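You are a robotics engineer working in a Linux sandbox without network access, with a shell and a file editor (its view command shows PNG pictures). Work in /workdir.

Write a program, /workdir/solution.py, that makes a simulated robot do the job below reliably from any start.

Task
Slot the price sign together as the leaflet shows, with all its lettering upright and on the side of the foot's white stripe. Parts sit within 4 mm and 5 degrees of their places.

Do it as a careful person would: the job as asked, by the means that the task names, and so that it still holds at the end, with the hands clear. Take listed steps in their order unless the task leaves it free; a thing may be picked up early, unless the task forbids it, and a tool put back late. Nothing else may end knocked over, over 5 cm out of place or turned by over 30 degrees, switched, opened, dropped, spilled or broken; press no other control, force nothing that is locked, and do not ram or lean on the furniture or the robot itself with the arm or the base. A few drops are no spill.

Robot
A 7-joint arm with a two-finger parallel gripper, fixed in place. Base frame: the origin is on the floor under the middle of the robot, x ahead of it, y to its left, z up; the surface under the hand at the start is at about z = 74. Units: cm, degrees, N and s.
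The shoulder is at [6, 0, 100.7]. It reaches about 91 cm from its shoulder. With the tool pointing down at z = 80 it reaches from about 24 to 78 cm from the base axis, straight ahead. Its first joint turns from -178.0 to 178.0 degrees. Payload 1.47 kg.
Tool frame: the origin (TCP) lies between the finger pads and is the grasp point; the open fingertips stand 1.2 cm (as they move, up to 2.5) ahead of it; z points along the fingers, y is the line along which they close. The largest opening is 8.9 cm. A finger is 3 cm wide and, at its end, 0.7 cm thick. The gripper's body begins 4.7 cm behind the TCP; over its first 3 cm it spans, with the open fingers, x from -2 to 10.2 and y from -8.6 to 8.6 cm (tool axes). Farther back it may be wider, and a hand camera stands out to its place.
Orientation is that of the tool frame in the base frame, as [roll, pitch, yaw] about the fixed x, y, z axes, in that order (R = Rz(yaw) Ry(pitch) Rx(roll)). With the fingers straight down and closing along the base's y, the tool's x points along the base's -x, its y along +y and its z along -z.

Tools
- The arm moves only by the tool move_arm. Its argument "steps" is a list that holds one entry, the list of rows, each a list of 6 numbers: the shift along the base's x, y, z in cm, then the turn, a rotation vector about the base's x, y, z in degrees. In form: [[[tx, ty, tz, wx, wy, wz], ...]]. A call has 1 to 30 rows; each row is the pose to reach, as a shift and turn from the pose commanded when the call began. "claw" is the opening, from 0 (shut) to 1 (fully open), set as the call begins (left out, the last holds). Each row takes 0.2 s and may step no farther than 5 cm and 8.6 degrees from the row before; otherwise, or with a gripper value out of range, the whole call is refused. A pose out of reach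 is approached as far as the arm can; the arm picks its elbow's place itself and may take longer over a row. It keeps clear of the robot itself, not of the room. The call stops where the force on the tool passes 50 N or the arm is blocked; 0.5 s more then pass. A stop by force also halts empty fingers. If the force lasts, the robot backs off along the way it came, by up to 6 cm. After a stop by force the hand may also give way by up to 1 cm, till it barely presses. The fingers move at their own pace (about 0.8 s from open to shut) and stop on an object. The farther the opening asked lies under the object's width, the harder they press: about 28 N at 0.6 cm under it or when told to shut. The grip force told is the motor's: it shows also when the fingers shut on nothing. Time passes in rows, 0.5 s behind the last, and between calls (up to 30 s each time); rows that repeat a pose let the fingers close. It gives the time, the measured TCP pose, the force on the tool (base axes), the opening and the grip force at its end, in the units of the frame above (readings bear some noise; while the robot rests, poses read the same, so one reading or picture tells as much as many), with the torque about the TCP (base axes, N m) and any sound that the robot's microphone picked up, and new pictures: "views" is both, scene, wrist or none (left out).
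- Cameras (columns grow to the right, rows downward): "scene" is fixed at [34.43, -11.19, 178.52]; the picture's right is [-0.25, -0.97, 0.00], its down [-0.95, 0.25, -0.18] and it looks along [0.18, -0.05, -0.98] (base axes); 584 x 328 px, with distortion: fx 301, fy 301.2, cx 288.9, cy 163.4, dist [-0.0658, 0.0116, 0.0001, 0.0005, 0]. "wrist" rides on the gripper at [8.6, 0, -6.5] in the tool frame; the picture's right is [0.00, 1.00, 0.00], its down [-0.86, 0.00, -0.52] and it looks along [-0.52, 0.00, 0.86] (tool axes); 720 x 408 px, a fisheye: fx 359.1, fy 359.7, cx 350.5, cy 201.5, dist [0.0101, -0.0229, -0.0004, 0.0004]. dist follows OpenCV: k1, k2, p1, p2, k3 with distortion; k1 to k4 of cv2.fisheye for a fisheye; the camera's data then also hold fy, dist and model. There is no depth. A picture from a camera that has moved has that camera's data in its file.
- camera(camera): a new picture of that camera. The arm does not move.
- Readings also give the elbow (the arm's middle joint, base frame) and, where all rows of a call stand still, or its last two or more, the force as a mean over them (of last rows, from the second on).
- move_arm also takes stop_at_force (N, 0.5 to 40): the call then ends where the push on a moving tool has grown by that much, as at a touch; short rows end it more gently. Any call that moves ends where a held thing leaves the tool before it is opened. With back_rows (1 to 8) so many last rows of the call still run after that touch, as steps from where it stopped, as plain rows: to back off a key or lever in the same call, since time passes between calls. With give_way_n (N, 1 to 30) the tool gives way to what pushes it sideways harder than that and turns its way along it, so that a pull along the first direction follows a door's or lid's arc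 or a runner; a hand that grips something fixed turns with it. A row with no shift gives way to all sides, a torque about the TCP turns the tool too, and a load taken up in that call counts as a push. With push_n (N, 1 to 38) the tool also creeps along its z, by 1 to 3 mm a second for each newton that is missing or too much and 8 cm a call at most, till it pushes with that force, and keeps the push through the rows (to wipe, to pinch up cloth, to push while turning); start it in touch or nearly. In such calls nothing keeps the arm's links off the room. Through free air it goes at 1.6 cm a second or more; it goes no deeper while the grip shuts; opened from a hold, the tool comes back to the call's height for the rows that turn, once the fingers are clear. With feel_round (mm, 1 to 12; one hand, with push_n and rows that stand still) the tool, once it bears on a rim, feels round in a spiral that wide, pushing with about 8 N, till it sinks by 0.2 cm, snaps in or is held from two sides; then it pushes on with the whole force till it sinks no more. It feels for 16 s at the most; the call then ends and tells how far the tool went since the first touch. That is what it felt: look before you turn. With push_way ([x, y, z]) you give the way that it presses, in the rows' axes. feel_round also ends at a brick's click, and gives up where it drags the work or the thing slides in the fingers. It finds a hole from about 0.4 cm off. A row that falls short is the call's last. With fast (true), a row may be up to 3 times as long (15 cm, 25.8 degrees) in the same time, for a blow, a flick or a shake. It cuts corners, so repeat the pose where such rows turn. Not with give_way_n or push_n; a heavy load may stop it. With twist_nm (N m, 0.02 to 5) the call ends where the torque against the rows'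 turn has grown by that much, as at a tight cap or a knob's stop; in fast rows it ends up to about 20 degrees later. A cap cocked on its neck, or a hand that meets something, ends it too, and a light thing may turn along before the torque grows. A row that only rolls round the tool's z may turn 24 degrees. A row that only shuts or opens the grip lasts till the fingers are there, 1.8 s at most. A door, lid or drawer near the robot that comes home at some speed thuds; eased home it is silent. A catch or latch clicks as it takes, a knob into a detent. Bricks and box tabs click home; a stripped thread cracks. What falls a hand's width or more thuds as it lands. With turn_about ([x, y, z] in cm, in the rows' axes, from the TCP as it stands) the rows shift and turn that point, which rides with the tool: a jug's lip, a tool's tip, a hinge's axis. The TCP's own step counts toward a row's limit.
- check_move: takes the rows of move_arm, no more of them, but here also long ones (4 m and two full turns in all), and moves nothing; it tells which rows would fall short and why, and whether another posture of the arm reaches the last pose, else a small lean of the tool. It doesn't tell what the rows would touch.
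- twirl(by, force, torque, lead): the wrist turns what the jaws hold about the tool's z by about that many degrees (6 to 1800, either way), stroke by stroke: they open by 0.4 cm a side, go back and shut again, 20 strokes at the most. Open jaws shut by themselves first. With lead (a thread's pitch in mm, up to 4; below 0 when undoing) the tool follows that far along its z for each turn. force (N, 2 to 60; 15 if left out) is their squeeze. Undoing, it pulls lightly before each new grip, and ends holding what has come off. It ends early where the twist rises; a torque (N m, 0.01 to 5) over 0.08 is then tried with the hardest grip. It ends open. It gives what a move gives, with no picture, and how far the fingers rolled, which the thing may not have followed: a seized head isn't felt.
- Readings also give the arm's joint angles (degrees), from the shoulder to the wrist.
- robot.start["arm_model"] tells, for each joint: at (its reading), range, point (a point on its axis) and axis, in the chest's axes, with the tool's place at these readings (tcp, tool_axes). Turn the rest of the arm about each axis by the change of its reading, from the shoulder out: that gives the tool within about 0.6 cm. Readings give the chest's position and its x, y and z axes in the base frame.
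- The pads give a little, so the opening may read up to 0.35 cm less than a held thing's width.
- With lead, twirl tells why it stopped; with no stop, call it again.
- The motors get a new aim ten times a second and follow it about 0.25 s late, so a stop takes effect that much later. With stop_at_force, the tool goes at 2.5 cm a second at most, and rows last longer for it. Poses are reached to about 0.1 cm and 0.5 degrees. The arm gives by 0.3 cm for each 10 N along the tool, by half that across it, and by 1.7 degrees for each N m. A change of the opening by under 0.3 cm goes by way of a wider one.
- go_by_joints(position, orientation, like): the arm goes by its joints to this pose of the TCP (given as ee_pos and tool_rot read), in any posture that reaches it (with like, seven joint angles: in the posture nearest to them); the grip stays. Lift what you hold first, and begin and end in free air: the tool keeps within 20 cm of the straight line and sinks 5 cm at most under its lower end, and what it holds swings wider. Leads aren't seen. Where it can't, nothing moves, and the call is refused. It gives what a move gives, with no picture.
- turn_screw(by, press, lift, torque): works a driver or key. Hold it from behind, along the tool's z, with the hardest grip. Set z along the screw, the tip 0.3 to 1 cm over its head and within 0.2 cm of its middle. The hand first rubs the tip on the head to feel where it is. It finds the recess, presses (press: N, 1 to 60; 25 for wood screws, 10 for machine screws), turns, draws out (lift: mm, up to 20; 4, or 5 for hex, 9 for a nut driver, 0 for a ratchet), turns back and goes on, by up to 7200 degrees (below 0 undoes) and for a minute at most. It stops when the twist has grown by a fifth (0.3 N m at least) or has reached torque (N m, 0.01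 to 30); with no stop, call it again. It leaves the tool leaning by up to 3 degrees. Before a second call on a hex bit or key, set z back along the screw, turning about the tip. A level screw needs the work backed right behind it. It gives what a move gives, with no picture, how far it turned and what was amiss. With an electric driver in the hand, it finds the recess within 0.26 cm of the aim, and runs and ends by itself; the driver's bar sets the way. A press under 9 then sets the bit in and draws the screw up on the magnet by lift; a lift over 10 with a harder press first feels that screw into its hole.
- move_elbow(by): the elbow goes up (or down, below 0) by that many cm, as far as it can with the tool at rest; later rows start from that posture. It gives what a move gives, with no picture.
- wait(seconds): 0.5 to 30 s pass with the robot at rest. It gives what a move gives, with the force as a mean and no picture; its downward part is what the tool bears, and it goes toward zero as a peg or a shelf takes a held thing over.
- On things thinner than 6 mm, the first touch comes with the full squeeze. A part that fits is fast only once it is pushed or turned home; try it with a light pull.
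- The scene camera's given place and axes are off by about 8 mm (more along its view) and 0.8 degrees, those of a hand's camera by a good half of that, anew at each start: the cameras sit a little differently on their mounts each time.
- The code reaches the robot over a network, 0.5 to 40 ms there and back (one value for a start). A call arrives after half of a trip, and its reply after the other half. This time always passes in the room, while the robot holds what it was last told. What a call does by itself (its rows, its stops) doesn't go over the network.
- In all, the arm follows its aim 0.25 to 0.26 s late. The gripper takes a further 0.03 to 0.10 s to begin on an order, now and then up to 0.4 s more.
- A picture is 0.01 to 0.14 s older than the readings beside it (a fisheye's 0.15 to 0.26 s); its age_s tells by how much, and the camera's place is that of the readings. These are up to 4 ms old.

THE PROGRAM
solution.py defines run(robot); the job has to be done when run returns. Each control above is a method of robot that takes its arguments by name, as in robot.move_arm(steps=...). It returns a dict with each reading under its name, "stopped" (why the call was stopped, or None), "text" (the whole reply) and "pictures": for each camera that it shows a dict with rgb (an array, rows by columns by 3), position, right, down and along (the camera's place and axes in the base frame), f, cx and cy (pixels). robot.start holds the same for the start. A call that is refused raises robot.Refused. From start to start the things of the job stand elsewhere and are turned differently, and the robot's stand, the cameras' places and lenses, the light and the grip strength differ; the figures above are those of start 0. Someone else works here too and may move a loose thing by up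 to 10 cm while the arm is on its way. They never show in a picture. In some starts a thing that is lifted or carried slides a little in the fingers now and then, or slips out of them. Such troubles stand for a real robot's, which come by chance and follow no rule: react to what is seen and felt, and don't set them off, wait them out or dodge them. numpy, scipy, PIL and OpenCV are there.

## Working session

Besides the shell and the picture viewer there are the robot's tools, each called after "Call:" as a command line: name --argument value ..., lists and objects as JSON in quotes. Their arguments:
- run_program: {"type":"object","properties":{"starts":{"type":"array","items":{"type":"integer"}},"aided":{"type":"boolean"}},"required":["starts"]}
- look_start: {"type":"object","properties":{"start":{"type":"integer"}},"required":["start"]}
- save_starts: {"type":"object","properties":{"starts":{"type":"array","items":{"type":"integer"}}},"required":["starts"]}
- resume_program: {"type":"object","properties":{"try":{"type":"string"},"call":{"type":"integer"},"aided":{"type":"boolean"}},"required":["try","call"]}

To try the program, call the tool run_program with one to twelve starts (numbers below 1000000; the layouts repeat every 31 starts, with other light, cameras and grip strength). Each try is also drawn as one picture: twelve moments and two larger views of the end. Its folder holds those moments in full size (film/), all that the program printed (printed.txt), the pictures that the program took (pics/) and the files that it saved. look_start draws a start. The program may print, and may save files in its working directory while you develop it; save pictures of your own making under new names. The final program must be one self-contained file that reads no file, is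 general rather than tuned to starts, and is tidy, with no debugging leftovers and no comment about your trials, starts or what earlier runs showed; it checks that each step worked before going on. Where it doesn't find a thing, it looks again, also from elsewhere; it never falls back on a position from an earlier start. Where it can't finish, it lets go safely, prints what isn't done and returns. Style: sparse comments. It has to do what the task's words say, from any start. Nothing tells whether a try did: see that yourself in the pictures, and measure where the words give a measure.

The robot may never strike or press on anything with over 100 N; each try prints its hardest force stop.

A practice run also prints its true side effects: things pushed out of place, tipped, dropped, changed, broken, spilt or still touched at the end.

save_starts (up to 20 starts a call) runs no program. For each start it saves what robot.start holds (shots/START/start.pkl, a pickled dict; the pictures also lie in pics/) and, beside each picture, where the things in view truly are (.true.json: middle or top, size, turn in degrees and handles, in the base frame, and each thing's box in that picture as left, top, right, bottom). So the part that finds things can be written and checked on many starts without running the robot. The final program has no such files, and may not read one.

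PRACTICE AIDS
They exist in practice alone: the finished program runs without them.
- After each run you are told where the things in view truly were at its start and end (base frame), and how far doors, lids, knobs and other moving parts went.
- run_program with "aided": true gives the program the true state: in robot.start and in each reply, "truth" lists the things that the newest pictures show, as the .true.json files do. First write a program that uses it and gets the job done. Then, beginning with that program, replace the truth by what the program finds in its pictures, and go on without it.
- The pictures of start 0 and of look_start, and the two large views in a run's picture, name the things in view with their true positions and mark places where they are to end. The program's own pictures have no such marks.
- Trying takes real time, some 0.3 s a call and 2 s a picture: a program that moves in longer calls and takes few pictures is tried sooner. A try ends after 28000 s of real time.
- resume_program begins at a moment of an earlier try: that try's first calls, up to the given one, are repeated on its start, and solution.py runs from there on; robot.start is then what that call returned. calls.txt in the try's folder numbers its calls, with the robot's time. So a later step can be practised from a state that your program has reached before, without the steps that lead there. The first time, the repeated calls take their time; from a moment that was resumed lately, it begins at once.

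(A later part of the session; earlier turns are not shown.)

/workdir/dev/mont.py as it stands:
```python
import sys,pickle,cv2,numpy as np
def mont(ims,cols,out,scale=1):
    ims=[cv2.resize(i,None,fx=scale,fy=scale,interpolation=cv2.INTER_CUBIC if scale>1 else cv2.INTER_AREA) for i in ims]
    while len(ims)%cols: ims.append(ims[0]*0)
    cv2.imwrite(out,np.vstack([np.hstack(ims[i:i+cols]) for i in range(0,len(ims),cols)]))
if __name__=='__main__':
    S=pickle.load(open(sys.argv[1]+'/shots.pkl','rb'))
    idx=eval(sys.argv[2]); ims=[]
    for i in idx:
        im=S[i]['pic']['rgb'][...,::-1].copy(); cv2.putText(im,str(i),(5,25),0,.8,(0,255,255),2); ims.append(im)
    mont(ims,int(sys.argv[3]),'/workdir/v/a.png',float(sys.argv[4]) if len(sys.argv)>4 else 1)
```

```bash
cd /workdir && cat src/e_scene.py src/f_plan.py
```

```text
LETTERED = ("name", "price", "header")


class Part:
    """A loose part has a pose; one that sits in the sign also has a place, its pose on the foot."""

    def __init__(self, name, shape, kind):
        self.name, self.shape, self.kind = name, shape, kind
        self.pose = self.place = None
        self.facing_known = False

    @property
    def boxes(self):
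        return [] if self.pose is None else [(self.pose, half) for half in self.shape.boxes[:2]]


class Scene:
    def __init__(self, camera):
        self.camera = camera
        self.foot, self.header = Part("foot", FOOT, "foot"), Part("header", HEADER, "header")
        self.uprights = [Part("upright", UPRIGHT, "upright") for _ in MORTISES]
        self.slats = [Part(f"{colour} {kind} slat", Shape(colour, half, 0.2), kind)
                      for colour in ROWS for kind, half in SLAT_HALVES.items()]
        self.rests = {kind: Part(f"{kind} slat rest", shape, "rest") for kind, shape in RESTS.items()}
        self.parts = [self.foot, *self.slats, *self.rests.values(), self.header, *self.uprights]
        self.free = None

    @property
    def seated(self):
        return [part for part in self.parts if part.place is not None]

    def boxes(self, *without):
        return [box for part in self.parts if part not in without for box in part.boxes]

    def put(self, part, pose):
        part.pose = pose
        if part is self.foot:
            for other in self.seated:
                other.pose = None if pose is None else pose @ other.place

    def fit(self, part, views, reach, pose=None, screens=()):
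        """Fit a loose part, or the foot with all that sits on it, near the given or the known pose."""
        riders = self.seated if part is self.foot else []
        pieces = [(part.shape, ALONE)] + [(rider.shape, rider.place) for rider in riders]
        boxes = self.boxes(part, *riders) + list(screens)
        return Fit(pieces, part.pose if pose is None else pose, views, ON_TABLE, reach, boxes)

    def confirm(self, part, views, screens=()):
        for reach in (0.4, 1.2):
            fit = self.fit(part, views, reach, screens=screens)
            if fit.good:
                self.put(part, fit.pose)
                return True
        return False

    def glimpses(self, part, pose, views, reach):
        """The edges of a part in each view that shows it, however badly the views agree."""
        freedom = (2, 2, 2 if reach > 0.5 else 0.05, 0, 0, 3)
        fits = [Fit([(part.shape, ALONE)], pose, [view], freedom, reach, self.boxes(part)) for view in views]
        return [fit.found[0] for fit in fits if fit.good]

    def calibrate(self, views, reaches):
        for reach in reaches:
            sightings = [(part, self.glimpses(part, part.pose, views, reach)) for part in self.parts
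                         if part.pose is not None and part.kind != "rest"]
            calibrate(self.camera, [(part, edges) for part, edges in sightings if edges])

    def get_bearings(self, views):
        """Learn the camera's colour cast from the table and its mount from the foot."""
        points = grid(np.arange(36.0, 78), np.arange(-55.0, 12), [TABLE])
        tones = np.vstack([view.sample(view.tones(), view.project(points[view.sees(points)])) for view in views])
        self.camera.cast = np.median(tones[tones[:, 0] < np.percentile(tones[:, 0], 60)], 0)

        def support(pose):
            return sum(edges["weight"].sum() for edges in self.glimpses(self.foot, pose, views, 1.5))

        self.foot.pose = max((fit.pose for fit in self.candidates(self.foot, views)), key=support, default=None)
        self.calibrate(views, (1.5, 1.0, 0.6))
        self.foot.pose = None

    def chart_table(self, views):
        """Mark the table that is free of other things, and where these begin at its back."""
        chart = footprint_map(views, "table", [self.camera.table], [(pose, half + 0.5) for pose, half in self.boxes()])
        taken = cv2.medianBlur(np.uint8(chart < 0.25), 3)
        blank_out(chart, self.boxes(), 2.5, 1.0)
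        self.free = cv2.erode(np.uint8(chart > 0.5) & 1 - taken, np.ones((5, 5), np.uint8)) > 0
        solid = cv2.morphologyEx(taken, cv2.MORPH_OPEN, np.ones((5, 5), np.uint8)) & (AREA_X > 72)[:, None]
        front = np.where(solid, AREA_X[:, None], 86.5).min(0).clip(73, 86.5)
        self.camera.back = cv2.erode(front[None], np.ones((1, 11), np.uint8))[0] - 0.5

    def update(self, views, parts, screens=()):
        """Confirm these parts where they were believed to be, and search for those that aren't there."""
        lost = [part for part in parts if part.pose is None or not self.confirm(part, views, screens)]
        for part in lost:
            self.put(part, None)
        for part in lost + lost:
            if part.pose is None:
                self.find(part, views)
        return [part for part in lost if part.pose is None]

    def candidates(self, part, views):
        table, others = self.camera.table, self.boxes(part)
        if part.kind == "rest":
            for slat, slot in itertools.product(self.slats, (-1, 0, 1)):
                if part is self.rests[slat.kind] and slat.pose is not None and slat.place is None:
                    pose = slat.pose @ shift(y=slot * SLOT_PITCH)
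                    yield self.fit(part, views, 0.3, placed(pose, [*pose[:2, 3], table + part.shape.half[2]]))
        elif part.kind == "foot" and self.seated:
            for found, way in itertools.product(search(views, FOOT, ALONE, table, others), (ALONE, ABOUT)):
                yield self.fit(part, views, 1.2, found.pose @ way)
        else:
            attitude = turn("x", 90) if part.kind == "upright" else ALONE
            yield from search(views, part.shape, attitude, table + (SLOT_FLOOR if part.kind in BAYS else 0), others)
            for slat, slot in itertools.product(self.slats, (-2, -1, 1, 2)):
                if slat.kind == part.kind and slat.pose is not None and slat.place is None:
                    yield self.fit(part, views, 0.3, slat.pose @ shift(y=slot * SLOT_PITCH))

    def find(self, part, views):
        fit = max(self.candidates(part, views), key=lambda fit: fit.merit, default=None)
        if fit is None or not fit.good:
            return
        pose = fit.pose
        if part is self.foot and not self.seated:
            pose = min((pose, pose @ ABOUT), key=lambda way: self.hole_tone(way, views))
        self.put(part, pose)
        part.facing_known = part.kind not in LETTERED

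    def hole_tone(self, foot, views):
        """Brightness where the middle mortise would be, against the wood beside it."""
        points = apply(foot, grid([MORTISES[0]], (0, -2, 2), [FOOT.half[2]]))
        tones = [view.sample(view.tones(), view.project(points))[:, 2] for view in views if view.sees(points).all()]
        return np.mean([tone[0] - tone[1:].mean() for tone in tones] or [0])

    def marks(self, part, views):
        """How strongly the part's front and its back are lettered; None for a face that isn't seen."""
        strengths = [[face_marks(view, part.shape, part.pose @ way, self.boxes(part)) for view in views]
                     for way in (ALONE, ABOUT)]
        return [max((s for s in face if s is not None), default=None) for face in strengths]

    def read_facings(self, views):
        for part in self.parts:
            if part.pose is not None and not part.facing_known:
                front, back = [mark or 0 for mark in self.marks(part, views)]
                if max(front, back) > 0.33 and abs(front - back) > 0.15:
                    part.pose, part.facing_known = part.pose @ (ALONE if front > back else ABOUT), True


Grip = namedtuple("Grip", "pose width cost seats")
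Goal = namedtuple("Goal", "pose depth seat")
Plan = namedtuple("Plan", "cost grip rock opening joints")


def hand_at(heading, lean, x, z):
    return turn("z", heading) @ shift(x, 0, z) @ turn("y", lean) @ DOWN


def grips(part):
    """Poses of the tool in the part's frame; with some of them the part can't go into the sign."""
    length, thickness, _ = 2 * part.shape.half
    if part.kind == "upright":
        for end, heading, lean in itertools.product((ALONE, turn("x", 180)), (0, 90, 180, 270), (45, 55, 35)):
            width, depth = (length, thickness) if heading % 180 else (thickness, length)
            height = 2.45 * np.cos(np.radians(lean)) + 1.5 * np.sin(np.radians(lean)) + 0.2
            yield Grip(end @ hand_at(heading, lean - 90, depth / 2 - height, 0.7), width, 0.6 * (lean != 45), True)
    elif part.kind == "header":
        for heading, lean, x in itertools.product((0, 180), (0, 15, 30), (0, -4, 4)):
            yield Grip(hand_at(heading, lean, x, 1.8), thickness, lean / 20 + abs(x), x == 0)
    else:
        for heading, lean in itertools.product((0, 180), (0, 12)):
            yield Grip(hand_at(heading, lean, 0, 3.1), thickness, lean / 8, True)
        for heading, lean in itertools.product((90, 270), (0, 20, 35)) if part.kind == "price" else ():
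            yield Grip(hand_at(heading, lean, 0, 1.9), length, lean / 40, False)


def rockings(part, grip):
    """A standing part can be tipped a little toward the robot by the closing fingers."""
    yield ALONE, 0
    if part.kind != "upright" and grip.width < part.shape.half[0]:
        for angle in (-9, -5, 5, 9):
            yield shift(z=-1.8) @ turn("x", angle) @ shift(z=1.8), abs(angle) / 5


def seat_goals(part, foot, place):
    top = FOOT.half[2] + 2 * UPRIGHT.half[2] + TENON
    depth = top - place[2, 3] + part.shape.half[2] if part.kind in BAYS else TENON
    ways = (ALONE, ABOUT, turn("x", 180), turn("y", 180)) if part.kind == "upright" else (ALONE,)
    return [Goal(foot @ place @ way, depth, True) for way in ways]


def stop_short(part, goal, tool):
    """How far above its seat a slat has to be let go, because the hand doesn't fit between the uprights."""
    if not goal.seat or part.kind not in BAYS:
        return 0.0
    tenon_tops = goal.pose[2, 3] - part.shape.half[2] + goal.depth
    return max(0.0, tenon_tops - 6.0 + 5 * norm(tool[:2, 2]) - tool[2, 3])


class Planner:
    def __init__(self, arm, scene):
        self.arm, self.scene = arm, scene

    def awkwardness(self, tool, lift, opening, boxes):
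        """Cost of having the hand at this pose and this much above it; inf if it can't be there."""
        slack = min(self.arm.slack(tool), self.arm.slack(shift(z=lift) @ tool))
        if tool[2, 2] > -0.5 or slack < 0.3:
            return np.inf
        points, radii = hand_points(opening)
        points = apply(tool, points)
        lowest = (points[:, 2] - radii).min() - self.scene.camera.table
        if lowest < 0.1 or self.arm.depth_at_back(points, radii) > 0:
            return np.inf
        gap = gap_to(points, radii, boxes)
        return np.inf if gap < 0.1 else 2 * max(0, 1.2 - gap) + max(0, 1.8 - slack) + max(0, slack - 38) / 3

    def goal_cost(self, part, goal, hand, width):
        tool = goal.pose @ hand
        short = stop_short(part, goal, tool)
        boxes = [] if goal.seat and part.kind in BAYS else self.scene.boxes(part)
        return self.awkwardness(shift(z=short) @ tool, goal.depth + 0.6 - short, width + 1.4, boxes)

    def choose_goal(self, part, goals, hand, width):
        """The easiest of these goals with this hold: (cost, goal, joints above it)."""
        best = np.inf, None, None
        rough = sorted(((self.goal_cost(part, goal, hand, width), goal) for goal in goals), key=lambda g: g[0])
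        for cost, goal in rough[:6]:
            if cost < best[0]:
                joints, strain = self.arm.posture(shift(z=goal.depth + 0.6) @ goal.pose @ hand, self.scene.boxes(part))
                best = min(best, (cost + strain, goal, joints), key=lambda option: option[0])
        return best

    def rough_plans(self, part, pose, goals, extra_boxes=()):
        boxes, plans = self.scene.boxes(part) + list(extra_boxes), []
        for grip in grips(part):
            picks = [(self.awkwardness(pose @ rock @ grip.pose, 1.5, grip.width + gape, boxes) + cost + 1.2 * (gape < 2),
                      rock, min(8.8, grip.width + gape))
                     for rock, cost in rockings(part, grip) for gape in ((2.4, 1.3) if not cost else (2.6,))]
            cost, rock, opening = min(picks, key=lambda pick: pick[0])
            if cost < np.inf:
                cost += min([self.goal_cost(part, goal, grip.pose, grip.width)
                             for goal in goals if grip.seats or not goal.seat], default=np.inf)
            if cost < np.inf:
                plans.append(Plan(cost + grip.cost, grip, rock, opening, None))
        return sorted(plans, key=lambda plan: plan.cost)

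    def plan(self, part, goals):
        """The easiest way to take the part so that it can be brought to one of these goals, or None."""
        best, boxes = None, self.scene.boxes(part)
        for plan in self.rough_plans(part, part.pose, goals)[:8]:
            if best and plan.cost > best.cost:
                break
            tool = part.pose @ plan.rock @ plan.grip.pose
            joints, strain = self.arm.posture(tool, boxes)
            points, radii = hand_points(plan.opening)
            on_the_way = min(gap_to(apply(pose, points), radii, boxes) for pose in self.arm.ladder(tool))
            cost = plan.cost + strain + self.choose_goal(part, goals, plan.grip.pose, plan.grip.width)[0]
            if on_the_way > 0 and cost < (best.cost if best else np.inf):
                best = plan._replace(cost=cost, joints=joints)
        return best

    def spots(self, part, keep_clear=()):
        """Free places where the part can be set down, the handiest first."""
        scene, half, found = self.scene, part.shape.half, []
        if part.kind in BAYS:
            slats = [box for slat in scene.slats if slat is not part for box in slat.boxes]
            for rest, slot, way in itertools.product(scene.rests.values(), (-1, 0, 1), (ALONE, ABOUT)):
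                if rest.pose is not None and rest.shape.half[0] > half[0] - 1:
                    pose = rest.pose @ shift(0, slot * SLOT_PITCH, SLOT_FLOOR + half[2] - rest.shape.half[2]) @ way
                    if gap_to(pose[None, :3, 3], 0, slats) > 3 and self.arm.slack(pose @ hand_at(0, 0, 0, 3.1)) > 3:
                        found.append((0, Goal(pose, 1.0, False)))
            return [goal for _, goal in found]
        boxes = scene.boxes(part) + list(keep_clear)
        attitudes = [turn("z", 90) @ turn("x", 90) @ turn("z", roll) for roll in (0, 90, 180, 270)]
        for x, y, yaw in grid(np.arange(38.0, 66, 4), np.arange(-44.0, 20, 4), np.arange(0, 360, 30)):
            line = apply(shift(x, y, scene.camera.table + 1) @ turn("z", yaw), grid(np.linspace(-1, 1, 9) * half.max(), [0], [0]))
            gap = gap_to(line, 1.5, boxes)
            if gap > 3 and self.on_free_table(line):
                for attitude in attitudes if part.kind == "upright" else [ALONE]:
                    height = scene.camera.table + abs(attitude[2, :3]) @ half
                    found.append((max(0, 8 - gap) + norm([x, y] - part.pose[:2, 3]) / 15,
                                  Goal(shift(x, y, height) @ turn("z", yaw) @ attitude, 0.0, False)))
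        return [goal for _, goal in sorted(found, key=lambda spot: spot[0])[:40]]

    def on_free_table(self, points):
        """Whether the first look round showed bare table, or only the sign's own parts, at these points."""
        cells = np.round((points[:, :2] - [AREA_X[0], AREA_Y[0]]) / CELL).astype(int)
        inside = ((cells >= 0) & (cells < self.scene.free.shape)).all()
        return inside and self.scene.free[cells[:, 0], cells[:, 1]].all()

    def viewpoint(self, point, azimuths, slant, distance):
        """The easiest pose from which the camera looks at the point, heading along one of these azimuths."""
        best, options = (np.inf, None, None), []
        for azimuth, roll in itertools.product(azimuths, range(0, 360, 45)):
            eye = shift(*point) @ turn("z", azimuth) @ turn("y", 180 - slant) @ turn("z", roll)
            for extra in range(0, 21, 2):
                tool = eye @ shift(z=-distance - extra) @ inv(EYE)
                if self.arm.headroom(tool) > 0:
                    break
            if self.arm.slack(tool) > 2 and tool[2, 2] < -0.3 and self.arm.depth_at_back(*self.arm.outline(tool)) < 0:
                options.append((extra / 10 + 0.4 * abs(np.sin(np.radians(roll))) + apart(tool, self.arm.tool)[1] / 150, tool))
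        for cost, tool in sorted(options, key=lambda option: option[0])[:10]:
            if cost < best[0]:
                joints, strain = self.arm.posture(tool, self.scene.boxes())
                best = min(best, (cost + strain, tool, joints), key=lambda option: option[0])
        return best[1:]
```

```bash
cd /workdir && cat src/g_job.py dev/rec.py
```

```text
WIDE = 8.9
TOURS = (
    (((60, 14, 118), 0, 31), ((58, -34, 118), 0, 31), ((55, -36, 106), -90, 0), ((50, 10, 106), 70, 0)),
    (((44, 20, 112), 30, 35), ((64, -10, 112), 0, 31), ((42, -40, 112), -40, 35), ((40, -8, 114), -70, 20)),
    (((56, 0, 124), -90, 31), ((52, -46, 114), -20, 25), ((52, 28, 114), 40, 25)),
)
TRIES = 5


class Job:
    def __init__(self, robot):
        self.camera = Camera()
        self.arm, self.scene = Arm(robot, self.camera), Scene(self.camera)
        self.planner = Planner(self.arm, self.scene)
        self.held = self.hold = self.bias = self.width = None
        slats = [([slat], shift(BAYS[slat.kind], 0, FOOT.half[2] + (2 * (i // 2) + 1) * slat.shape.half[2]))
                 for i, slat in enumerate(self.scene.slats)]
        self.steps = [(self.scene.uprights, shift(x, 0, FOOT.half[2] + UPRIGHT.half[2])) for x in MORTISES]
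        self.steps += slats + [([self.scene.header], shift(z=FOOT.half[2] + 2 * UPRIGHT.half[2] + HEADER.half[2]))]

    # Looking

    @property
    def screens(self):
        return [(self.arm.tool @ self.hold, half) for half in self.held.shape.boxes[:2]] if self.held else []

    def look_from(self, position, heading, lean):
        tool = turn("z", heading + 180) @ turn("y", lean) @ DOWN
        tool = self.arm.within_reach(placed(tool, position - tool[:3, :3] @ EYE[:3, 3]), 3)
        if self.scene.free is not None:
            tool = self.arm.within_reach(shift(z=max(0.0, 0.5 - self.arm.headroom(tool))) @ tool, 3)
        return self.arm.travel(tool, opening=None if self.held else WIDE, look=True)

    def look_at(self, point, azimuths, slant, distance):
        tool, joints = self.planner.viewpoint(point, azimuths, slant, distance)
        return [] if tool is None else [self.arm.travel(tool, joints, None if self.held else WIDE, look=True)]

    def survey(self):
        """Look round till every part is found."""
        scene = self.scene
        for tour in TOURS:
            views = [self.look_from(*stop) for stop in tour]
            if scene.free is None:
                scene.get_bearings(views)
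            lost = scene.update(views, [p for p in scene.parts if p.place is None and p is not self.held], self.screens)
            if scene.free is None and scene.foot.pose is not None:
                x, y, _ = scene.foot.pose[:3, 3]
                close = [self.look_from((min(x, 66), y, self.camera.table + 21), heading, 31) for heading in (70, -70)]
                scene.calibrate(views + close, (0.6, 0.3))
                lost = scene.update(views, lost)
                scene.chart_table(views)
            scene.read_facings(views)
            note('survey', [(p.name[:8], None if p.pose is None else (p.pose[:3, 3], round(heading_of(p.pose[:2, 0])))) for p in scene.parts])
            note('mount', self.camera.mount[:3, 3], turn_between(ALONE, self.camera.mount), self.camera.table)
            if all(part.kind == "rest" for part in lost):
                return
        if scene.foot.pose is None:
            raise Trouble("the foot is not to be found")

    def read_facing(self, part):
        for aside, way in itertools.product((0, 35), (0, 180)):
            if part.facing_known:
                return
            front = heading_of(part.pose[:2, 1] * np.sign(part.pose[:2, 1] @ part.pose[:2, 3]))
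            views = self.look_at(part.pose[:3, 3], [front + way + aside, front + way - aside - 15], 38, 26)
            if views and not self.scene.confirm(part, views):
                raise Trouble(f"the {part.name} is no longer where it was")
            self.scene.read_facings(views)
        if not part.facing_known:
            raise Trouble(f"the lettering of the {part.name} can't be made out")

    def see_held(self, view, hold):
        """Fit the held part, which can only slide and swivel between the pads."""
        best, boxes = None, self.scene.boxes()
        for reach, angle in ((0.15, 0), (0.7, 0), (1.0, -8), (1.0, 8), (1.5, -20), (1.5, 20)):
            pose = view.tool @ turn("y", angle) @ hold
            fit = Fit([(self.held.shape, ALONE)], pose, [view], (0.5, 0.1, 1, 0.3, 6, 0.3), reach, boxes, view.tool)
            best = fit if best is None or fit.match > best.match + 0.1 else best
            if best.match > 0.75:
                break
        note('held', self.held.name, best.change, f'{best.seen:.0f} {best.match:.2f} {best.tint:.2f} px {best.pixels_from(view.tool @ hold):.1f}')
        return best

    def check_hold(self, view):
        """Follow the held part if it has slid in the fingers."""
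        if abs(self.arm.opening - self.width) > 0.35:
            raise Trouble(f"the {self.held.name} is out of the fingers")
        before = inv(self.bias) @ self.hold
        fit = self.see_held(view, before)
        if fit.good and fit.pixels_from(view.tool @ before) > 4:
            note('SLID', apart(view.tool @ before, fit.pose))
            self.hold = self.bias @ inv(view.tool) @ fit.pose
            self.arm.load = apply(self.hold, self.held.shape.corners)

    # Taking and putting

    def take(self, part, goals):
        """Pick the part up with a hold that suits one of the goals; False if there is no such hold."""
        arm = self.arm
        for _ in range(3):
            plan = self.planner.plan(part, goals)
            if plan is None:
                return False
            note('plan', part.name, round(plan.cost, 2), plan.grip.pose[:3, 2], plan.grip.pose[:3, 3], turn_between(ALONE, plan.rock), plan.opening, plan.joints)
            planned, tool = part.pose, part.pose @ plan.rock @ plan.grip.pose
            back, up = {"header": (7, 19), "upright": (0, 8)}.get(part.kind, (0, 6.5))
            lookout = shift(*tool[:2, 0] * back, up) @ tool
            lookout = arm.within_reach(lookout, min(2.0, arm.slack(tool)))
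            view = arm.travel(lookout, plan.joints, plan.opening, look=True)
            if not self.scene.confirm(part, [view]):
                raise Trouble(f"the {part.name} is no longer where it was")
            distance, angle = apart(planned, part.pose)
            note('hover', part.pose[:3, 3] - planned[:3, 3], angle)
            if distance < 0.5 and angle < 3:
                break
        pose = part.pose @ plan.rock
        tool = pose @ plan.grip.pose
        above = arm.within_reach(tool @ shift(z=-4) if part.kind != "upright" else shift(z=4) @ tool, 0.3)
        arm.move(above)
        arm.settle(above, tolerance=0.15)
        if arm.feel(shift(z=0.15) @ tool, 4):
            arm.move(above)
            raise Trouble(f"the fingers met something on the way to the {part.name}")
        arm.settle(tool)
        view = arm.grip(0, look=True)
        if abs(arm.opening - plan.grip.width) > 0.15 + 0.03 * plan.grip.width:
            arm.grip(plan.opening)
            arm.move(above)
            raise Trouble(f"the fingers did not get the {part.name} squarely")
        self.held, self.width, part.pose = part, arm.opening, None
        self.hold = self.squared(inv(arm.tool) @ pose)
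        self.bias = ALONE
        fit = self.see_held(view, self.hold)
        if fit.good:
            seen = inv(view.tool) @ fit.pose
            distance, angle = apart(seen, self.hold)
            if distance < 0.4 and angle < 3:
                self.bias = self.hold @ inv(seen)
            else:
                self.hold = self.squared(seen)
        arm.load = apply(self.hold, part.shape.corners)
        arm.slide(pose[:3, :3] @ [0, 0, 1.5] if part.kind in BAYS else (0, 0, 1.5), pace=1)
        return True

    @staticmethod
    def squared(hold):
        """The hold as the closed pads force it: centred between them and flat against them."""
        axis = hold[:3, abs(hold[1, :3]).argmax()]
        hold = spin(np.degrees(np.cross(axis, [0, np.sign(axis[1]), 0]))) @ hold
        return shift(y=-hold[1, 3]) @ hold

    def tip_over(self, goal):
        """The held part's lowest middle point in the tool frame, and its offset from where the goal has it."""
        down = -goal.pose[2, :3] * np.max(self.held.shape.boxes, 0)
        tip = apply(self.hold, down)
        return tip, apply(self.arm.tool, tip) - apply(goal.pose, down)

    def lookout(self, goal, joints):
        """A pose beside the socket's mouth from which the held part doesn't hide the sign."""
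        arm = self.arm
        tool = arm.within_reach(shift(z=goal.depth + 3) @ goal.pose @ inv(self.hold), 0.5)
        ways = [-tool[:2, 2]] if self.held.kind == "upright" else [goal.pose[:2, 1], -goal.pose[:2, 1]]
        for way in sorted(ways, key=lambda way: way @ tool[:2, 3]) if goal.seat else ():
            path = [shift(*way / norm(way) * step) @ tool for step in (3, 5.5, 8)]
            if (arm.slack(path[-1]) > 0.5 and arm.solve(path[-1], joints) is not None
                    and arm.depth_at_back(*arm.outline(path[-1])) < 0
                    and all(gap_to(*arm.outline(pose), self.scene.boxes()) > 0.8 for pose in path)):
                return path[-1]
        return tool

    def sight(self, goals, near):
        """Go to the easiest of the goals and check the hold and the sign from beside it."""
        arm, scene = self.arm, self.scene
        for attempt in range(3):
            _, goal, joints = self.planner.choose_goal(self.held, goals(), inv(self.hold), self.width)
            if goal is None:
                raise Trouble(f"the {self.held.name} can't be brought to its place")
            lookout = self.lookout(goal, joints)
            if near and not attempt and apart(arm.tool, lookout)[1] < 30:
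                view = arm.move(placed(lookout, [*arm.aim[:2, 3], lookout[2, 3]]), lookout, look=True)
            else:
                view = arm.travel(lookout, joints, look=True)
            self.check_hold(view)
            if not goal.seat:
                return goal
            before = scene.foot.pose
            fit = scene.fit(scene.foot, [view], 0.3, screens=self.screens)
            note('sign', fit.change, f'{fit.seen:.0f} {fit.match:.2f} {fit.tint:.2f}')
            if fit.good and (near or apart(before, fit.pose)[0] > 0.25):
                scene.put(scene.foot, fit.pose)
            if fit.good or attempt:
                return goal._replace(pose=scene.foot.pose @ inv(before) @ goal.pose)
            self.find_sign()

    def put(self, goals):
        """Carry the held part to the easiest of the goals, lower it in and let go. goals is a function."""
        arm, part = self.arm, self.held
        step = 0.22 if part.kind in BAYS else 0.4
        for attempt, offset in enumerate([(0, 0), (0, 0), (0, 1), (0, -1), (1, 0), (-1, 0), (0, 2), (0, -2)]):
            goal = self.sight(goals, attempt > 0)
            goal = goal._replace(pose=shift(*goal.pose[:3, :2] @ offset * step) @ goal.pose)
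            above = shift(z=goal.depth + 0.6) @ goal.pose @ inv(self.hold)
            if self.lower(goal, above):
                arm.grip(min(8.8, self.width + (1.2 if part.kind in BAYS else 2)))
                self.held, arm.load = None, np.zeros((0, 3))
                part.pose = goal.pose
                arm.slide((0, 0, max(3.5, above[2, 3] - arm.aim[2, 3])))
                return
            arm.slide((0, 0, above[2, 3] + 1 - arm.aim[2, 3]))
        raise Trouble(f"the {part.name} would not go in")

    def lower(self, goal, above):
        """Feel the held part down into its socket; False if it stands on the rim, binds or misses."""
        arm = self.arm
        arm.move(above)
        arm.settle(above, self.tip_over(goal)[0], 0.05)
        halts = []
        while len(halts) < 5 and not (len(halts) > 2 and halts[-3] - halts[-1] < 0.04):
            short = stop_short(self.held, goal, goal.pose @ inv(self.hold))
            height = self.tip_over(goal)[1][2]
            if goal.depth and height > goal.depth + 0.2:
                arm.slide((0, 0, -1.3), guard=3.5, pace=0.25)
            elif height > short + 1.2:
                arm.slide((0, 0, short + 0.7 - height), guard=4)
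            else:
                arm.slide((0, 0, (short or -0.6) - height), guard=5 if goal.seat else 2.5, pace=0.3, rest=2 * bool(short))
            height = self.tip_over(goal)[1][2]
            note('lower', self.tip_over(goal)[1], arm.force, bool(arm.stopped))
            if height < short + 0.25 and (arm.stopped or short):
                return bool(arm.stopped) or norm(arm.force[:2]) < 2.5
            if height < -0.4:
                return False
            if arm.stopped:
                halts.append(height)
                view = arm.slide((0, 0, -0.3), rest=3, look=len(halts) == 2)
                note('  push', arm.force)
                arm.slide((*np.clip(arm.force[:2] * 0.05, -0.15, 0.15), 0.15), rest=1)
                if view:
                    self.check_hold(view)
        return False

    def find_sign(self):
        foot = self.scene.foot
        views = self.look_at(foot.pose[:3, 3], range(0, 360, 45), 15, 40)
        if self.scene.update(views, [foot], self.screens):
            self.survey()

    def set_aside(self, part, spots):
        if not self.take(part, spots):
            raise Trouble(f"the {part.name} is out of reach")
        self.put(lambda: spots)

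    # The foot

    def sign_cost(self, foot):
        """How awkward the steps that are left would be with the foot at this pose."""
        worst = 0
        for parts, place in self.steps[len(self.scene.seated):][::-1]:
            part = parts[0]
            worst = max(worst, min(grip.cost + self.planner.goal_cost(part, goal, grip.pose, grip.width)
                                   for goal in seat_goals(part, foot, place) for grip in grips(part) if grip.seats))
            if worst == np.inf:
                break
        return worst

    def hook(self, foot, side):
        """The tool with a finger corner at the mouth of each of the two close mortises."""
        return foot @ shift(BAYS["price"], 0, FOOT.half[2]) @ hand_at(side, 45, 0, 0) @ shift(1.5, 0, -finger_reach(6.7))

    def foot_moves(self, boxes):
        """Poses to which the foot can be drawn with nothing in its way, the nearest first."""
        foot = self.scene.foot.pose
        toward = heading_of(self.arm.shoulder - foot[:3, 3])
        rim = FOOT.edges[FOOT.edges[:, 0, 2] == FOOT.half[2], 0][::2] * [1, 1, 0]
        least = min(1.2, gap_to(apply(foot, rim), 0, boxes) - 0.3)
        moves = grid(np.arange(2.0, 24, 1.5), (0, -25, 25, -50, 50, -85, 85, 180), (0, -12, 12, -25, 25))
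        for distance, way, yaw in sorted(moves, key=lambda move: move[0] + abs(move[2]) / 5):
            step = (turn("z", toward + way) @ shift(distance))[:3, 3]
            path = [shift(*step * k) @ foot @ turn("z", yaw * k) for k in (0.25, 0.5, 0.75, 1)]
            if (self.arm.slack(path[-1] @ shift(7.75, 0, 24) @ DOWN) > -3 and self.planner.on_free_table(apply(path[-1], rim * 0.8))
                    and all(gap_to(apply(pose, rim), least, boxes) > 0 for pose in path)):
                yield path[-1]

    def better_foot_pose(self, boxes):
        for pose in self.foot_moves(boxes):
            short = pose[:3, 3] - self.scene.foot.pose[:3, 3]
            if self.sign_cost(shift(*-1.5 * short / norm(short)) @ pose) < 0.2 and self.sign_cost(pose) < 0.2:
                return pose
        return None

    def draw_foot_near(self):
        scene, arm, planner = self.scene, self.arm, self.planner
        for _ in range(4):
            cost = self.sign_cost(scene.foot.pose)
            note('sign cost', cost)
            if cost < 0.6 or scene.seated:
                return
            boxes = scene.boxes(scene.foot)
            target = self.better_foot_pose(boxes)
            if target is None:
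                target = self.better_foot_pose(scene.boxes(scene.foot, scene.header))
                if target is None:
                    return
                self.set_aside(scene.header, planner.spots(scene.header, [(target, FOOT.half + 2)]))
                continue
            note('drag to', target[:3, 3], heading_of(target[:2, 0]))
            side = min((90, -90), key=lambda side: sum(
                planner.awkwardness(self.hook(pose, side), 2, 6.7, boxes) + arm.posture(self.hook(pose, side))[1]
                for pose in (scene.foot.pose, target)))
            view = arm.travel(arm.within_reach(shift(z=12) @ self.hook(scene.foot.pose, side), 1), opening=6.7, look=True)
            before = scene.foot.pose
            if not scene.confirm(scene.foot, [view]) or apart(before, scene.foot.pose)[0] > 1:
                raise Trouble("the foot is no longer where it was")
            above = shift(z=0.8) @ self.hook(scene.foot.pose, side)
            arm.move(above)
            arm.settle(above)
            arm.slide((0, 0, -2.2), guard=3, pace=0.4)
            if arm.stopped and arm.tool[2, 3] < above[2, 3] - 1.3:
                arm.grip(5.7)
                grasp = arm.aim
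                arm.move(target @ inv(scene.foot.pose) @ arm.aim, guard=20, pace=0.6)
                scene.put(scene.foot, arm.tool @ inv(grasp) @ scene.foot.pose)
                arm.grip(6.7)
            arm.slide((0, 0, 3))
            self.find_sign()

    # The steps

    def fetch(self, parts, place):
        """End with one of these parts in the hand, held so that it can go to its place."""
        scene, planner = self.scene, self.planner
        for _ in range(3):
            loose = [part for part in parts if part.place is None and part.pose is not None]
            if not loose:
                raise Trouble(f"the {parts[0].name} is not to be found")
            goals = seat_goals(loose[0], scene.foot.pose, place)
            costs = [getattr(planner.plan(part, goals), "cost", np.inf) for part in loose] if loose[1:] else [0]
            if loose[1:]:
                costs = [cost + gap_to(part.pose[None, :3, 3], 0, scene.foot.boxes) / 10 for cost, part in zip(costs, loose)]
            part = loose[int(np.argmin(costs))]
            self.read_facing(part)
            if self.take(part, goals):
                return part
            self.set_aside(part, [spot for spot in planner.spots(part) if planner.rough_plans(part, spot.pose, goals)][:8])
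        raise Trouble(f"the {parts[0].name} can't be taken")

    def misfit(self, part, views):
        """The part's shift and turn from its place, in the foot's axes; None if it isn't seen near there."""
        freedom = (0.5, 0.2, 2, 3, 3, 1) if part.kind not in BAYS else (0.2, 0.03, 2, 0.5, 3, 0.3)
        for reach in (0.3, 1.0):
            fit = Fit([(part.shape, ALONE)], part.pose, views, freedom, reach, self.scene.boxes(part), self.scene.foot.pose)
            note('inspect', part.name, fit.change, f'{fit.seen:.0f} {fit.match:.2f} {fit.tint:.2f}')
            if fit.good:
                return fit.change
        return None

    def inspect(self, parts):
        """Look at the sign and return those of these parts that don't sit in their places."""
        scene, foot = self.scene, self.scene.foot
        for slant, asides in ((40, (0, -25, 25)), (28, (-45, 45))):
            azimuths = heading_of(foot.pose[:2, 1]) + grid((0, 180), asides).sum(1)
            views = self.look_at(apply(foot.pose, np.array([0, 0, 8.0])), azimuths, slant, 32)
            if not scene.confirm(foot, views):
                self.find_sign()
                continue
            note('foot', foot.pose[:3, 3], round(heading_of(foot.pose[:2, 0]), 1))
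            misfits = [self.misfit(part, views) for part in parts]
            parts = [part for part, off in zip(parts, misfits) if off is None or norm(off[:3]) > 0.3 or norm(off[3:5]) > 3]
            if not parts:
                break
        return parts

    def install(self, parts, place):
        scene = self.scene
        if not self.held:
            self.draw_foot_near()
        part = self.held or self.fetch(parts, place)
        self.put(lambda: seat_goals(part, scene.foot.pose, place))
        part.place = place
        scene.put(scene.foot, scene.foot.pose)
        self.arm.ceiling = max(self.arm.ceiling, part.pose[2, 3] + part.shape.boxes[-1][2] + 2.5)
        faults = self.inspect(scene.seated if part is scene.header else [p for p in scene.seated if p is part or p.kind == "upright"])
        if faults:
            print("FAULTS", [p.name for p in faults])

    def recover(self):
        arm = self.arm
        if self.held:
            arm.send([np.zeros(6)] * 2)
            if abs(arm.opening - self.width) > 0.35:
                self.held, arm.load = None, np.zeros((0, 3))
        self.survey()

    def run(self):
        troubles = 0
        while len(self.scene.seated) < len(self.steps):
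            try:
                if troubles % 2 or self.scene.free is None:
                    troubles += troubles % 2
                    self.recover()
                self.install(*self.steps[len(self.scene.seated)])
            except Trouble as trouble:
                print("Trouble:", trouble, [r['clock'] for _, _, r in self.arm.robot.log if 'clock' in r][-1])
                troubles += 1 + troubles % 2
                if troubles > 6:
                    return
        print("done")


def run(robot):
    Job(robot).run()


class _Rec:
    def __init__(s, robot):
        import time
        s.r = robot; s.start = robot.start; s.Refused = robot.Refused; s.log = [('start', {}, robot.start)]; s.t0 = time.time()
    def __getattr__(s, name):
        def call(**kw):
            try:
                r = getattr(s.r, name)(**kw)
            except s.Refused as e:
                s.log.append((name, kw, str(e))); note('   #', name, 'REFUSED', e); raise
            s.log.append((name, kw, r))
            if 'ee_pos' in r:
                snd = [l for l in r['text'].split('\n') if l.startswith(('sound', 'heard', 'micro'))]
                note('   #%d %.1f' % (len(s.log) - 1, r['clock']), name[:4], r['ee_pos'], r['tool_rot'], [int(v) for v in r['joint angles']], 'F', r.get('mean force', r['force']), 'w', r['gripper_width'], 'PIC' if r.get('pictures') else '', (r['stopped'] or '')[:120], snd or '')
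            return r
        return call
    def save(s):
        import pickle, time
        for _, _, r in s.log:
            if isinstance(r, dict):
                for p in (r.get('pictures') or {}).values():
                    if isinstance(p['rgb'], np.ndarray): p['rgb'] = cv2.imencode('.png', p['rgb'])[1].tobytes()
        pickle.dump(s.log, open('log.pkl', 'wb'))
        open('trace.txt', 'w').write('\n'.join(_notes) + '\n')
        print('calls', len(s.log), 'real', round(time.time() - s.t0), 'cpu', round(time.process_time()))


_notes = []
_run = run
_print = print


def note(*a):
    _notes.append(' '.join(str(x) for x in a))


def print(*a):
    note('>>', *a); _print(*a)


def run(robot):
    np.set_printoptions(precision=2, suppress=True, linewidth=200)
    rec = _Rec(robot)
    try:
        _run(rec)
    finally:
        rec.save()
```

```bash
cd /workdir/dev && cat lib.py rp.py h3.py r2.py p1.py; ls ../runs | tail -30
```

```text
import glob,pickle,sys,os
exec(''.join(open(f).read() for f in sorted(glob.glob('/workdir/src/[a-y]*.py'))))
np.set_printoptions(precision=2,suppress=True,linewidth=170)
def oldviews(d,cam):
    out=[]
    for s in pickle.load(open(d+'/shots.pkl','rb')):
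        T=shift(*s['p']); T[:3,:3]=s['R']; out.append(View(cam,s['pic'],T,s['w']))
    return out
def yawof(T): return np.degrees(np.arctan2(T[1,0],T[0,0]))
def draw(v,fits,scale=1):
    im=cv2.resize(np.clip(v.rgb,0,255).astype('u1')[...,::-1],None,fx=scale,fy=scale,interpolation=cv2.INTER_CUBIC).copy()
    for fit in fits:
        for f in fit.found:
            if f['view'] is not v: continue
            m,_,P=misses(f,fit.pose)
            for u,mm,w in zip(v.project(P),m,f['weight']):
                cv2.circle(im,tuple(int(k) for k in np.round((u+.5)*scale-.5)),0 if scale<2 else 1,(0,255,0) if abs(mm)<1 and w>0 else (255,0,255),-1)
    return im
from mont import mont
def loadlog(d):
    log=pickle.load(open(d+'/log.pkl','rb'))
    for _,_,r in log:
        if isinstance(r,dict):
            for p in (r.get('pictures') or {}).values():
                if isinstance(p['rgb'],bytes): p['rgb']=cv2.imdecode(np.frombuffer(p['rgb'],'u1'),1)
    return log
def toolof(r):
    T=shift(*r['ee_pos']); T[:3,:3]=Rotation.from_euler('xyz',r['tool_rot'],degrees=True).as_matrix(); return T
def logviews(d,cam,start=False):
    out=[]
    for n,(name,kw,r) in enumerate(loadlog(d)):
        if isinstance(r,dict) and 'wrist' in (r.get('pictures') or {}) and 'ee_pos' in r and (start or n):
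            v=View(cam,r['pictures']['wrist'],toolof(r),r['gripper_width']); v.n=n; out.append(v)
    return out
def note(*a): print(*a)
def calib(run):
    """camera + scene after the first survey, cached"""
    f=f'../runs/{run}/calib.pkl'
    cam=Camera(); V=logviews('../runs/'+run,cam); sc=Scene(cam)
    if os.path.exists(f):
        d=pickle.load(open(f,'rb')); cam.__dict__.update(d[0])
        for p,(pose,k) in zip(sc.parts,d[1]): p.pose,p.facing_known=pose,k
        sc.free=d[2]
    else:
        v=V[:4]; sc.get_bearings(v); lost=sc.update(v,list(sc.parts)); sc.calibrate(V[:6],(0.6,0.3)); sc.update(v,lost); sc.chart_table(v); sc.read_facings(v)
        pickle.dump((cam.__dict__,[(p.pose,p.facing_known) for p in sc.parts],sc.free),open(f,'wb'))
    return cam,sc,{v.n:v for v in V}
from lib import *
class Diverged(Exception): pass
class Replay:
    class Refused(Exception): pass
    def __init__(s,run,upto=10**9):
        s.L=loadlog('../runs/'+run); s.start=s.L[0][2]; s.n=0; s.upto=upto; s.log=s.L[:1]
    def __getattr__(s,name):
        def call(**kw):
            if s.n+1>=len(s.L) or s.n>=s.upto: raise Diverged('end at %d'%s.n)
            nm,k,r=s.L[s.n+1]
            if nm!=name or ('views' in k)!=('views' in kw): raise Diverged('at %d: logged %s, asked %s'%(s.n+1,nm,name))
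            s.n+=1
            if isinstance(r,str): raise s.Refused(r)
            return r
        return call
def replay(run,upto=10**9,quiet=True):
    import lib
    old=lib.note
    if quiet: lib.note=lambda *a:None
    R=Replay(run,upto); job=Job(R)
    try: job.run()
    except Diverged as e: print('diverged',e)
    lib.note=old
    return job,R
from hs import *
def see(shape,view,hold,boxes=()):
    best=None
    for reach,z in ((0,0),(0.5,0.3),(0.5,1.0),(0.5,1.7)):
        fit=Fit([(shape,ALONE)],view.tool@shift(z=z)@hold,[view],(0.3,0.15,0.5,0.3,0.2,0.3),reach,boxes,view.tool)
        best=fit if best is None or fit.match>best.match+0.1 else best
        if best.match>0.8: break
    return best
kinds=sys.argv[1].split(',')
for run in sys.argv[2:]:
    for e in episodes(run):
        if not any(k in e['name'] for k in kinds): continue
        f0=see(e['shape'],e['first'],e['hold'],e['boxes']); s0=inv(e['first'].tool)@f0.pose
        for v,d,tilt,rot in e['looks'][:4]:
            f=see(e['shape'],v,s0); s=inv(v.tool)@f.pose; est=s[:3,3]-s0[:3,3]; err=(est-d)[[0,2]]
            print(run[4:],v.n,e['name'][:12],'first %.2f'%f0.match,'true',d[[0,2]],'est',est[[0,2]],'m %.2f t %.2f'%(f.match,f.tint),'<<<' if norm(err)>0.25 else '')
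from rp import *
# posture at goal, lookout and ladder for the third upright of 015_start3
cam,sc,V=calib('015_start3'); L=loadlog('../runs/015_start3')
R=Replay('015_start3'); job=Job(R); job.camera.__dict__.update(cam.__dict__); job.scene=job.planner.scene=sc; sc.camera=job.camera
arm=job.arm; arm.read(L[79][2]); arm.aim=arm.tool
part=min(sc.uprights,key=lambda p:norm(p.pose[:3,3]-arm.tool[:3,3])); job.held=part; job.hold=job.squared(inv(toolof(L[78][2]))@part.pose); part.pose=None; job.width=2.4; arm.load=apply(job.hold,part.shape.corners)
c,goal,j=job.planner.choose_goal(part,seat_goals(part,sc.foot.pose,job.steps[2][1]),inv(job.hold),2.4); print(c,j,arm.range.T)
t=job.lookout(goal,j)
for p in [t]+arm.ladder(t):
    j2=arm.solve(p,j); print(p[:3,3],arm.slack(p),j2, arm.posture(p)); j=j if j2 is None else j2
from lib import *
from truth import truth,start
import time,lib
from multiprocessing import Pool
class R:
    Refused=Exception
def scene_from_truth(job,s):
    sc=job.scene; ups=list(sc.uprights); seen=set()
    for t in truth(s):
        T=shift(*t['centre'])@turn('z',t['yaw']); n=t['name']
        if n=='grooved upright':
            if ups: p=ups.pop(); p.pose=T@turn('x',90)
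        else:
            for p in sc.parts:
                if p.name=={'sign foot':'foot','header rail':'header'}.get(n,n): p.pose=T
    order={'name':dict(red=-1,yellow=0,blue=1),'price':dict(yellow=-1,blue=0,red=1)}
    for k in order:
        sl=[p for p in sc.slats if p.kind==k]; kn=[p for p in sl if p.pose is not None]
        if kn:
            mid=kn[0].pose@shift(y=-5.5*order[k][kn[0].shape.colour])
            for p in sl: p.pose=mid@shift(y=5.5*order[k][p.shape.colour])
            sc.rests[k].pose=shift(z=-2.1)@mid
    for p in sc.parts: p.facing_known=True
    sc.free=np.zeros((len(AREA_X),len(AREA_Y)),bool); sc.free[(AREA_X>28)&(AREA_X<79)]=True
    ymin=min(p.pose[1,3] for p in sc.uprights if p.pose is not None)-4
    sc.free[:,AREA_Y<ymin]=False; sc.free[:,AREA_Y>sc.rests['name'].pose[1,3]+8]=False
    job.camera.back=np.where(AREA_Y>sc.rests['price'].pose[1,3]-6,86,78.7)
def one(s):
    out=[]; r=R(); r.start=start(s); job=Job(r); scene_from_truth(job,s); sc=job.scene; pl=job.planner; t0=time.time()
    def take(part,goals):
        plan=pl.plan(part,goals)
        if plan is None: return False
        job.held,job.hold,job.width=part,inv(plan.grip.pose),plan.grip.width
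        rk=round(norm(turn_between(ALONE,plan.rock))); ln=round(np.degrees(np.arccos(min(1,abs(plan.grip.pose[2,2])))))
        out.append(f'{part.name[0]}{part.kind[0]}{plan.cost:.1f}'+(f'r{rk}' if rk else '')+(f'l{ln}' if ln not in(0,45) else '')+('T' if plan.opening-plan.grip.width<2 else ''))
        part.pose=None
        return True
    def put(goals):
        c,g,j=pl.choose_goal(job.held,goals(),inv(job.hold),job.width)
        job.held.pose=g.pose; job.held=None
        if not g.seat: out.append('>aside')
        return g
    job.take,job.put=take,put
    try:
        c=job.sign_cost(sc.foot.pose); out.append(f'[{c:.1f}]')
        for _ in range(2):
          if c>=.6:
            tg=job.better_foot_pose(sc.boxes(sc.foot))
            if tg is None:
                tg=job.better_foot_pose(sc.boxes(sc.foot,sc.header))
                if tg is None: out.append('NODRAG'); break
                job.set_aside(sc.header,pl.spots(sc.header,[(tg,FOOT.half+2)])); continue
            hk=[sum(pl.awkwardness(job.hook(p,side),2,6.7,sc.boxes(sc.foot))+job.arm.posture(job.hook(p,side))[1] for p in (sc.foot.pose,tg)) for side in(90,-90)]
            out.append(f'drag{tg[:2,3]-sc.foot.pose[:2,3]}{turn_between(sc.foot.pose,tg)[2]:.0f} hook{min(hk):.1f}'); sc.foot.pose=tg; break
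        for parts,place in job.steps:
            if all(p.pose is None or p.place is not None for p in parts): out.append('?'); [p for p in parts if p.place is None][0].place=place; sc.put(sc.foot,sc.foot.pose); continue
            part=job.fetch(parts,place); put(lambda:seat_goals(part,sc.foot.pose,place)); part.place=place; sc.put(sc.foot,sc.foot.pose)
    except Trouble as e: out.append('TROUBLE '+str(e))
    return f'{s} {time.time()-t0:.0f}s '+' '.join(out)
if __name__=='__main__':
  with Pool(2) as p:
    for r in p.imap(one,list(map(int,sys.argv[1:])) or range(31)): print(r,flush=True)
010_start25
010_start27
010_start29
010_start30
010_start5
010_start8
011_start15
012_start15
013_start1
013_start17
013_start2
013_start8
014_start0
014_start10
014_start11
014_start12
014_start13
014_start14
014_start3
014_start4
014_start5
014_start6
014_start7
014_start9
015_start10
015_start11
015_start13
015_start3
015_start8
015_start9
```

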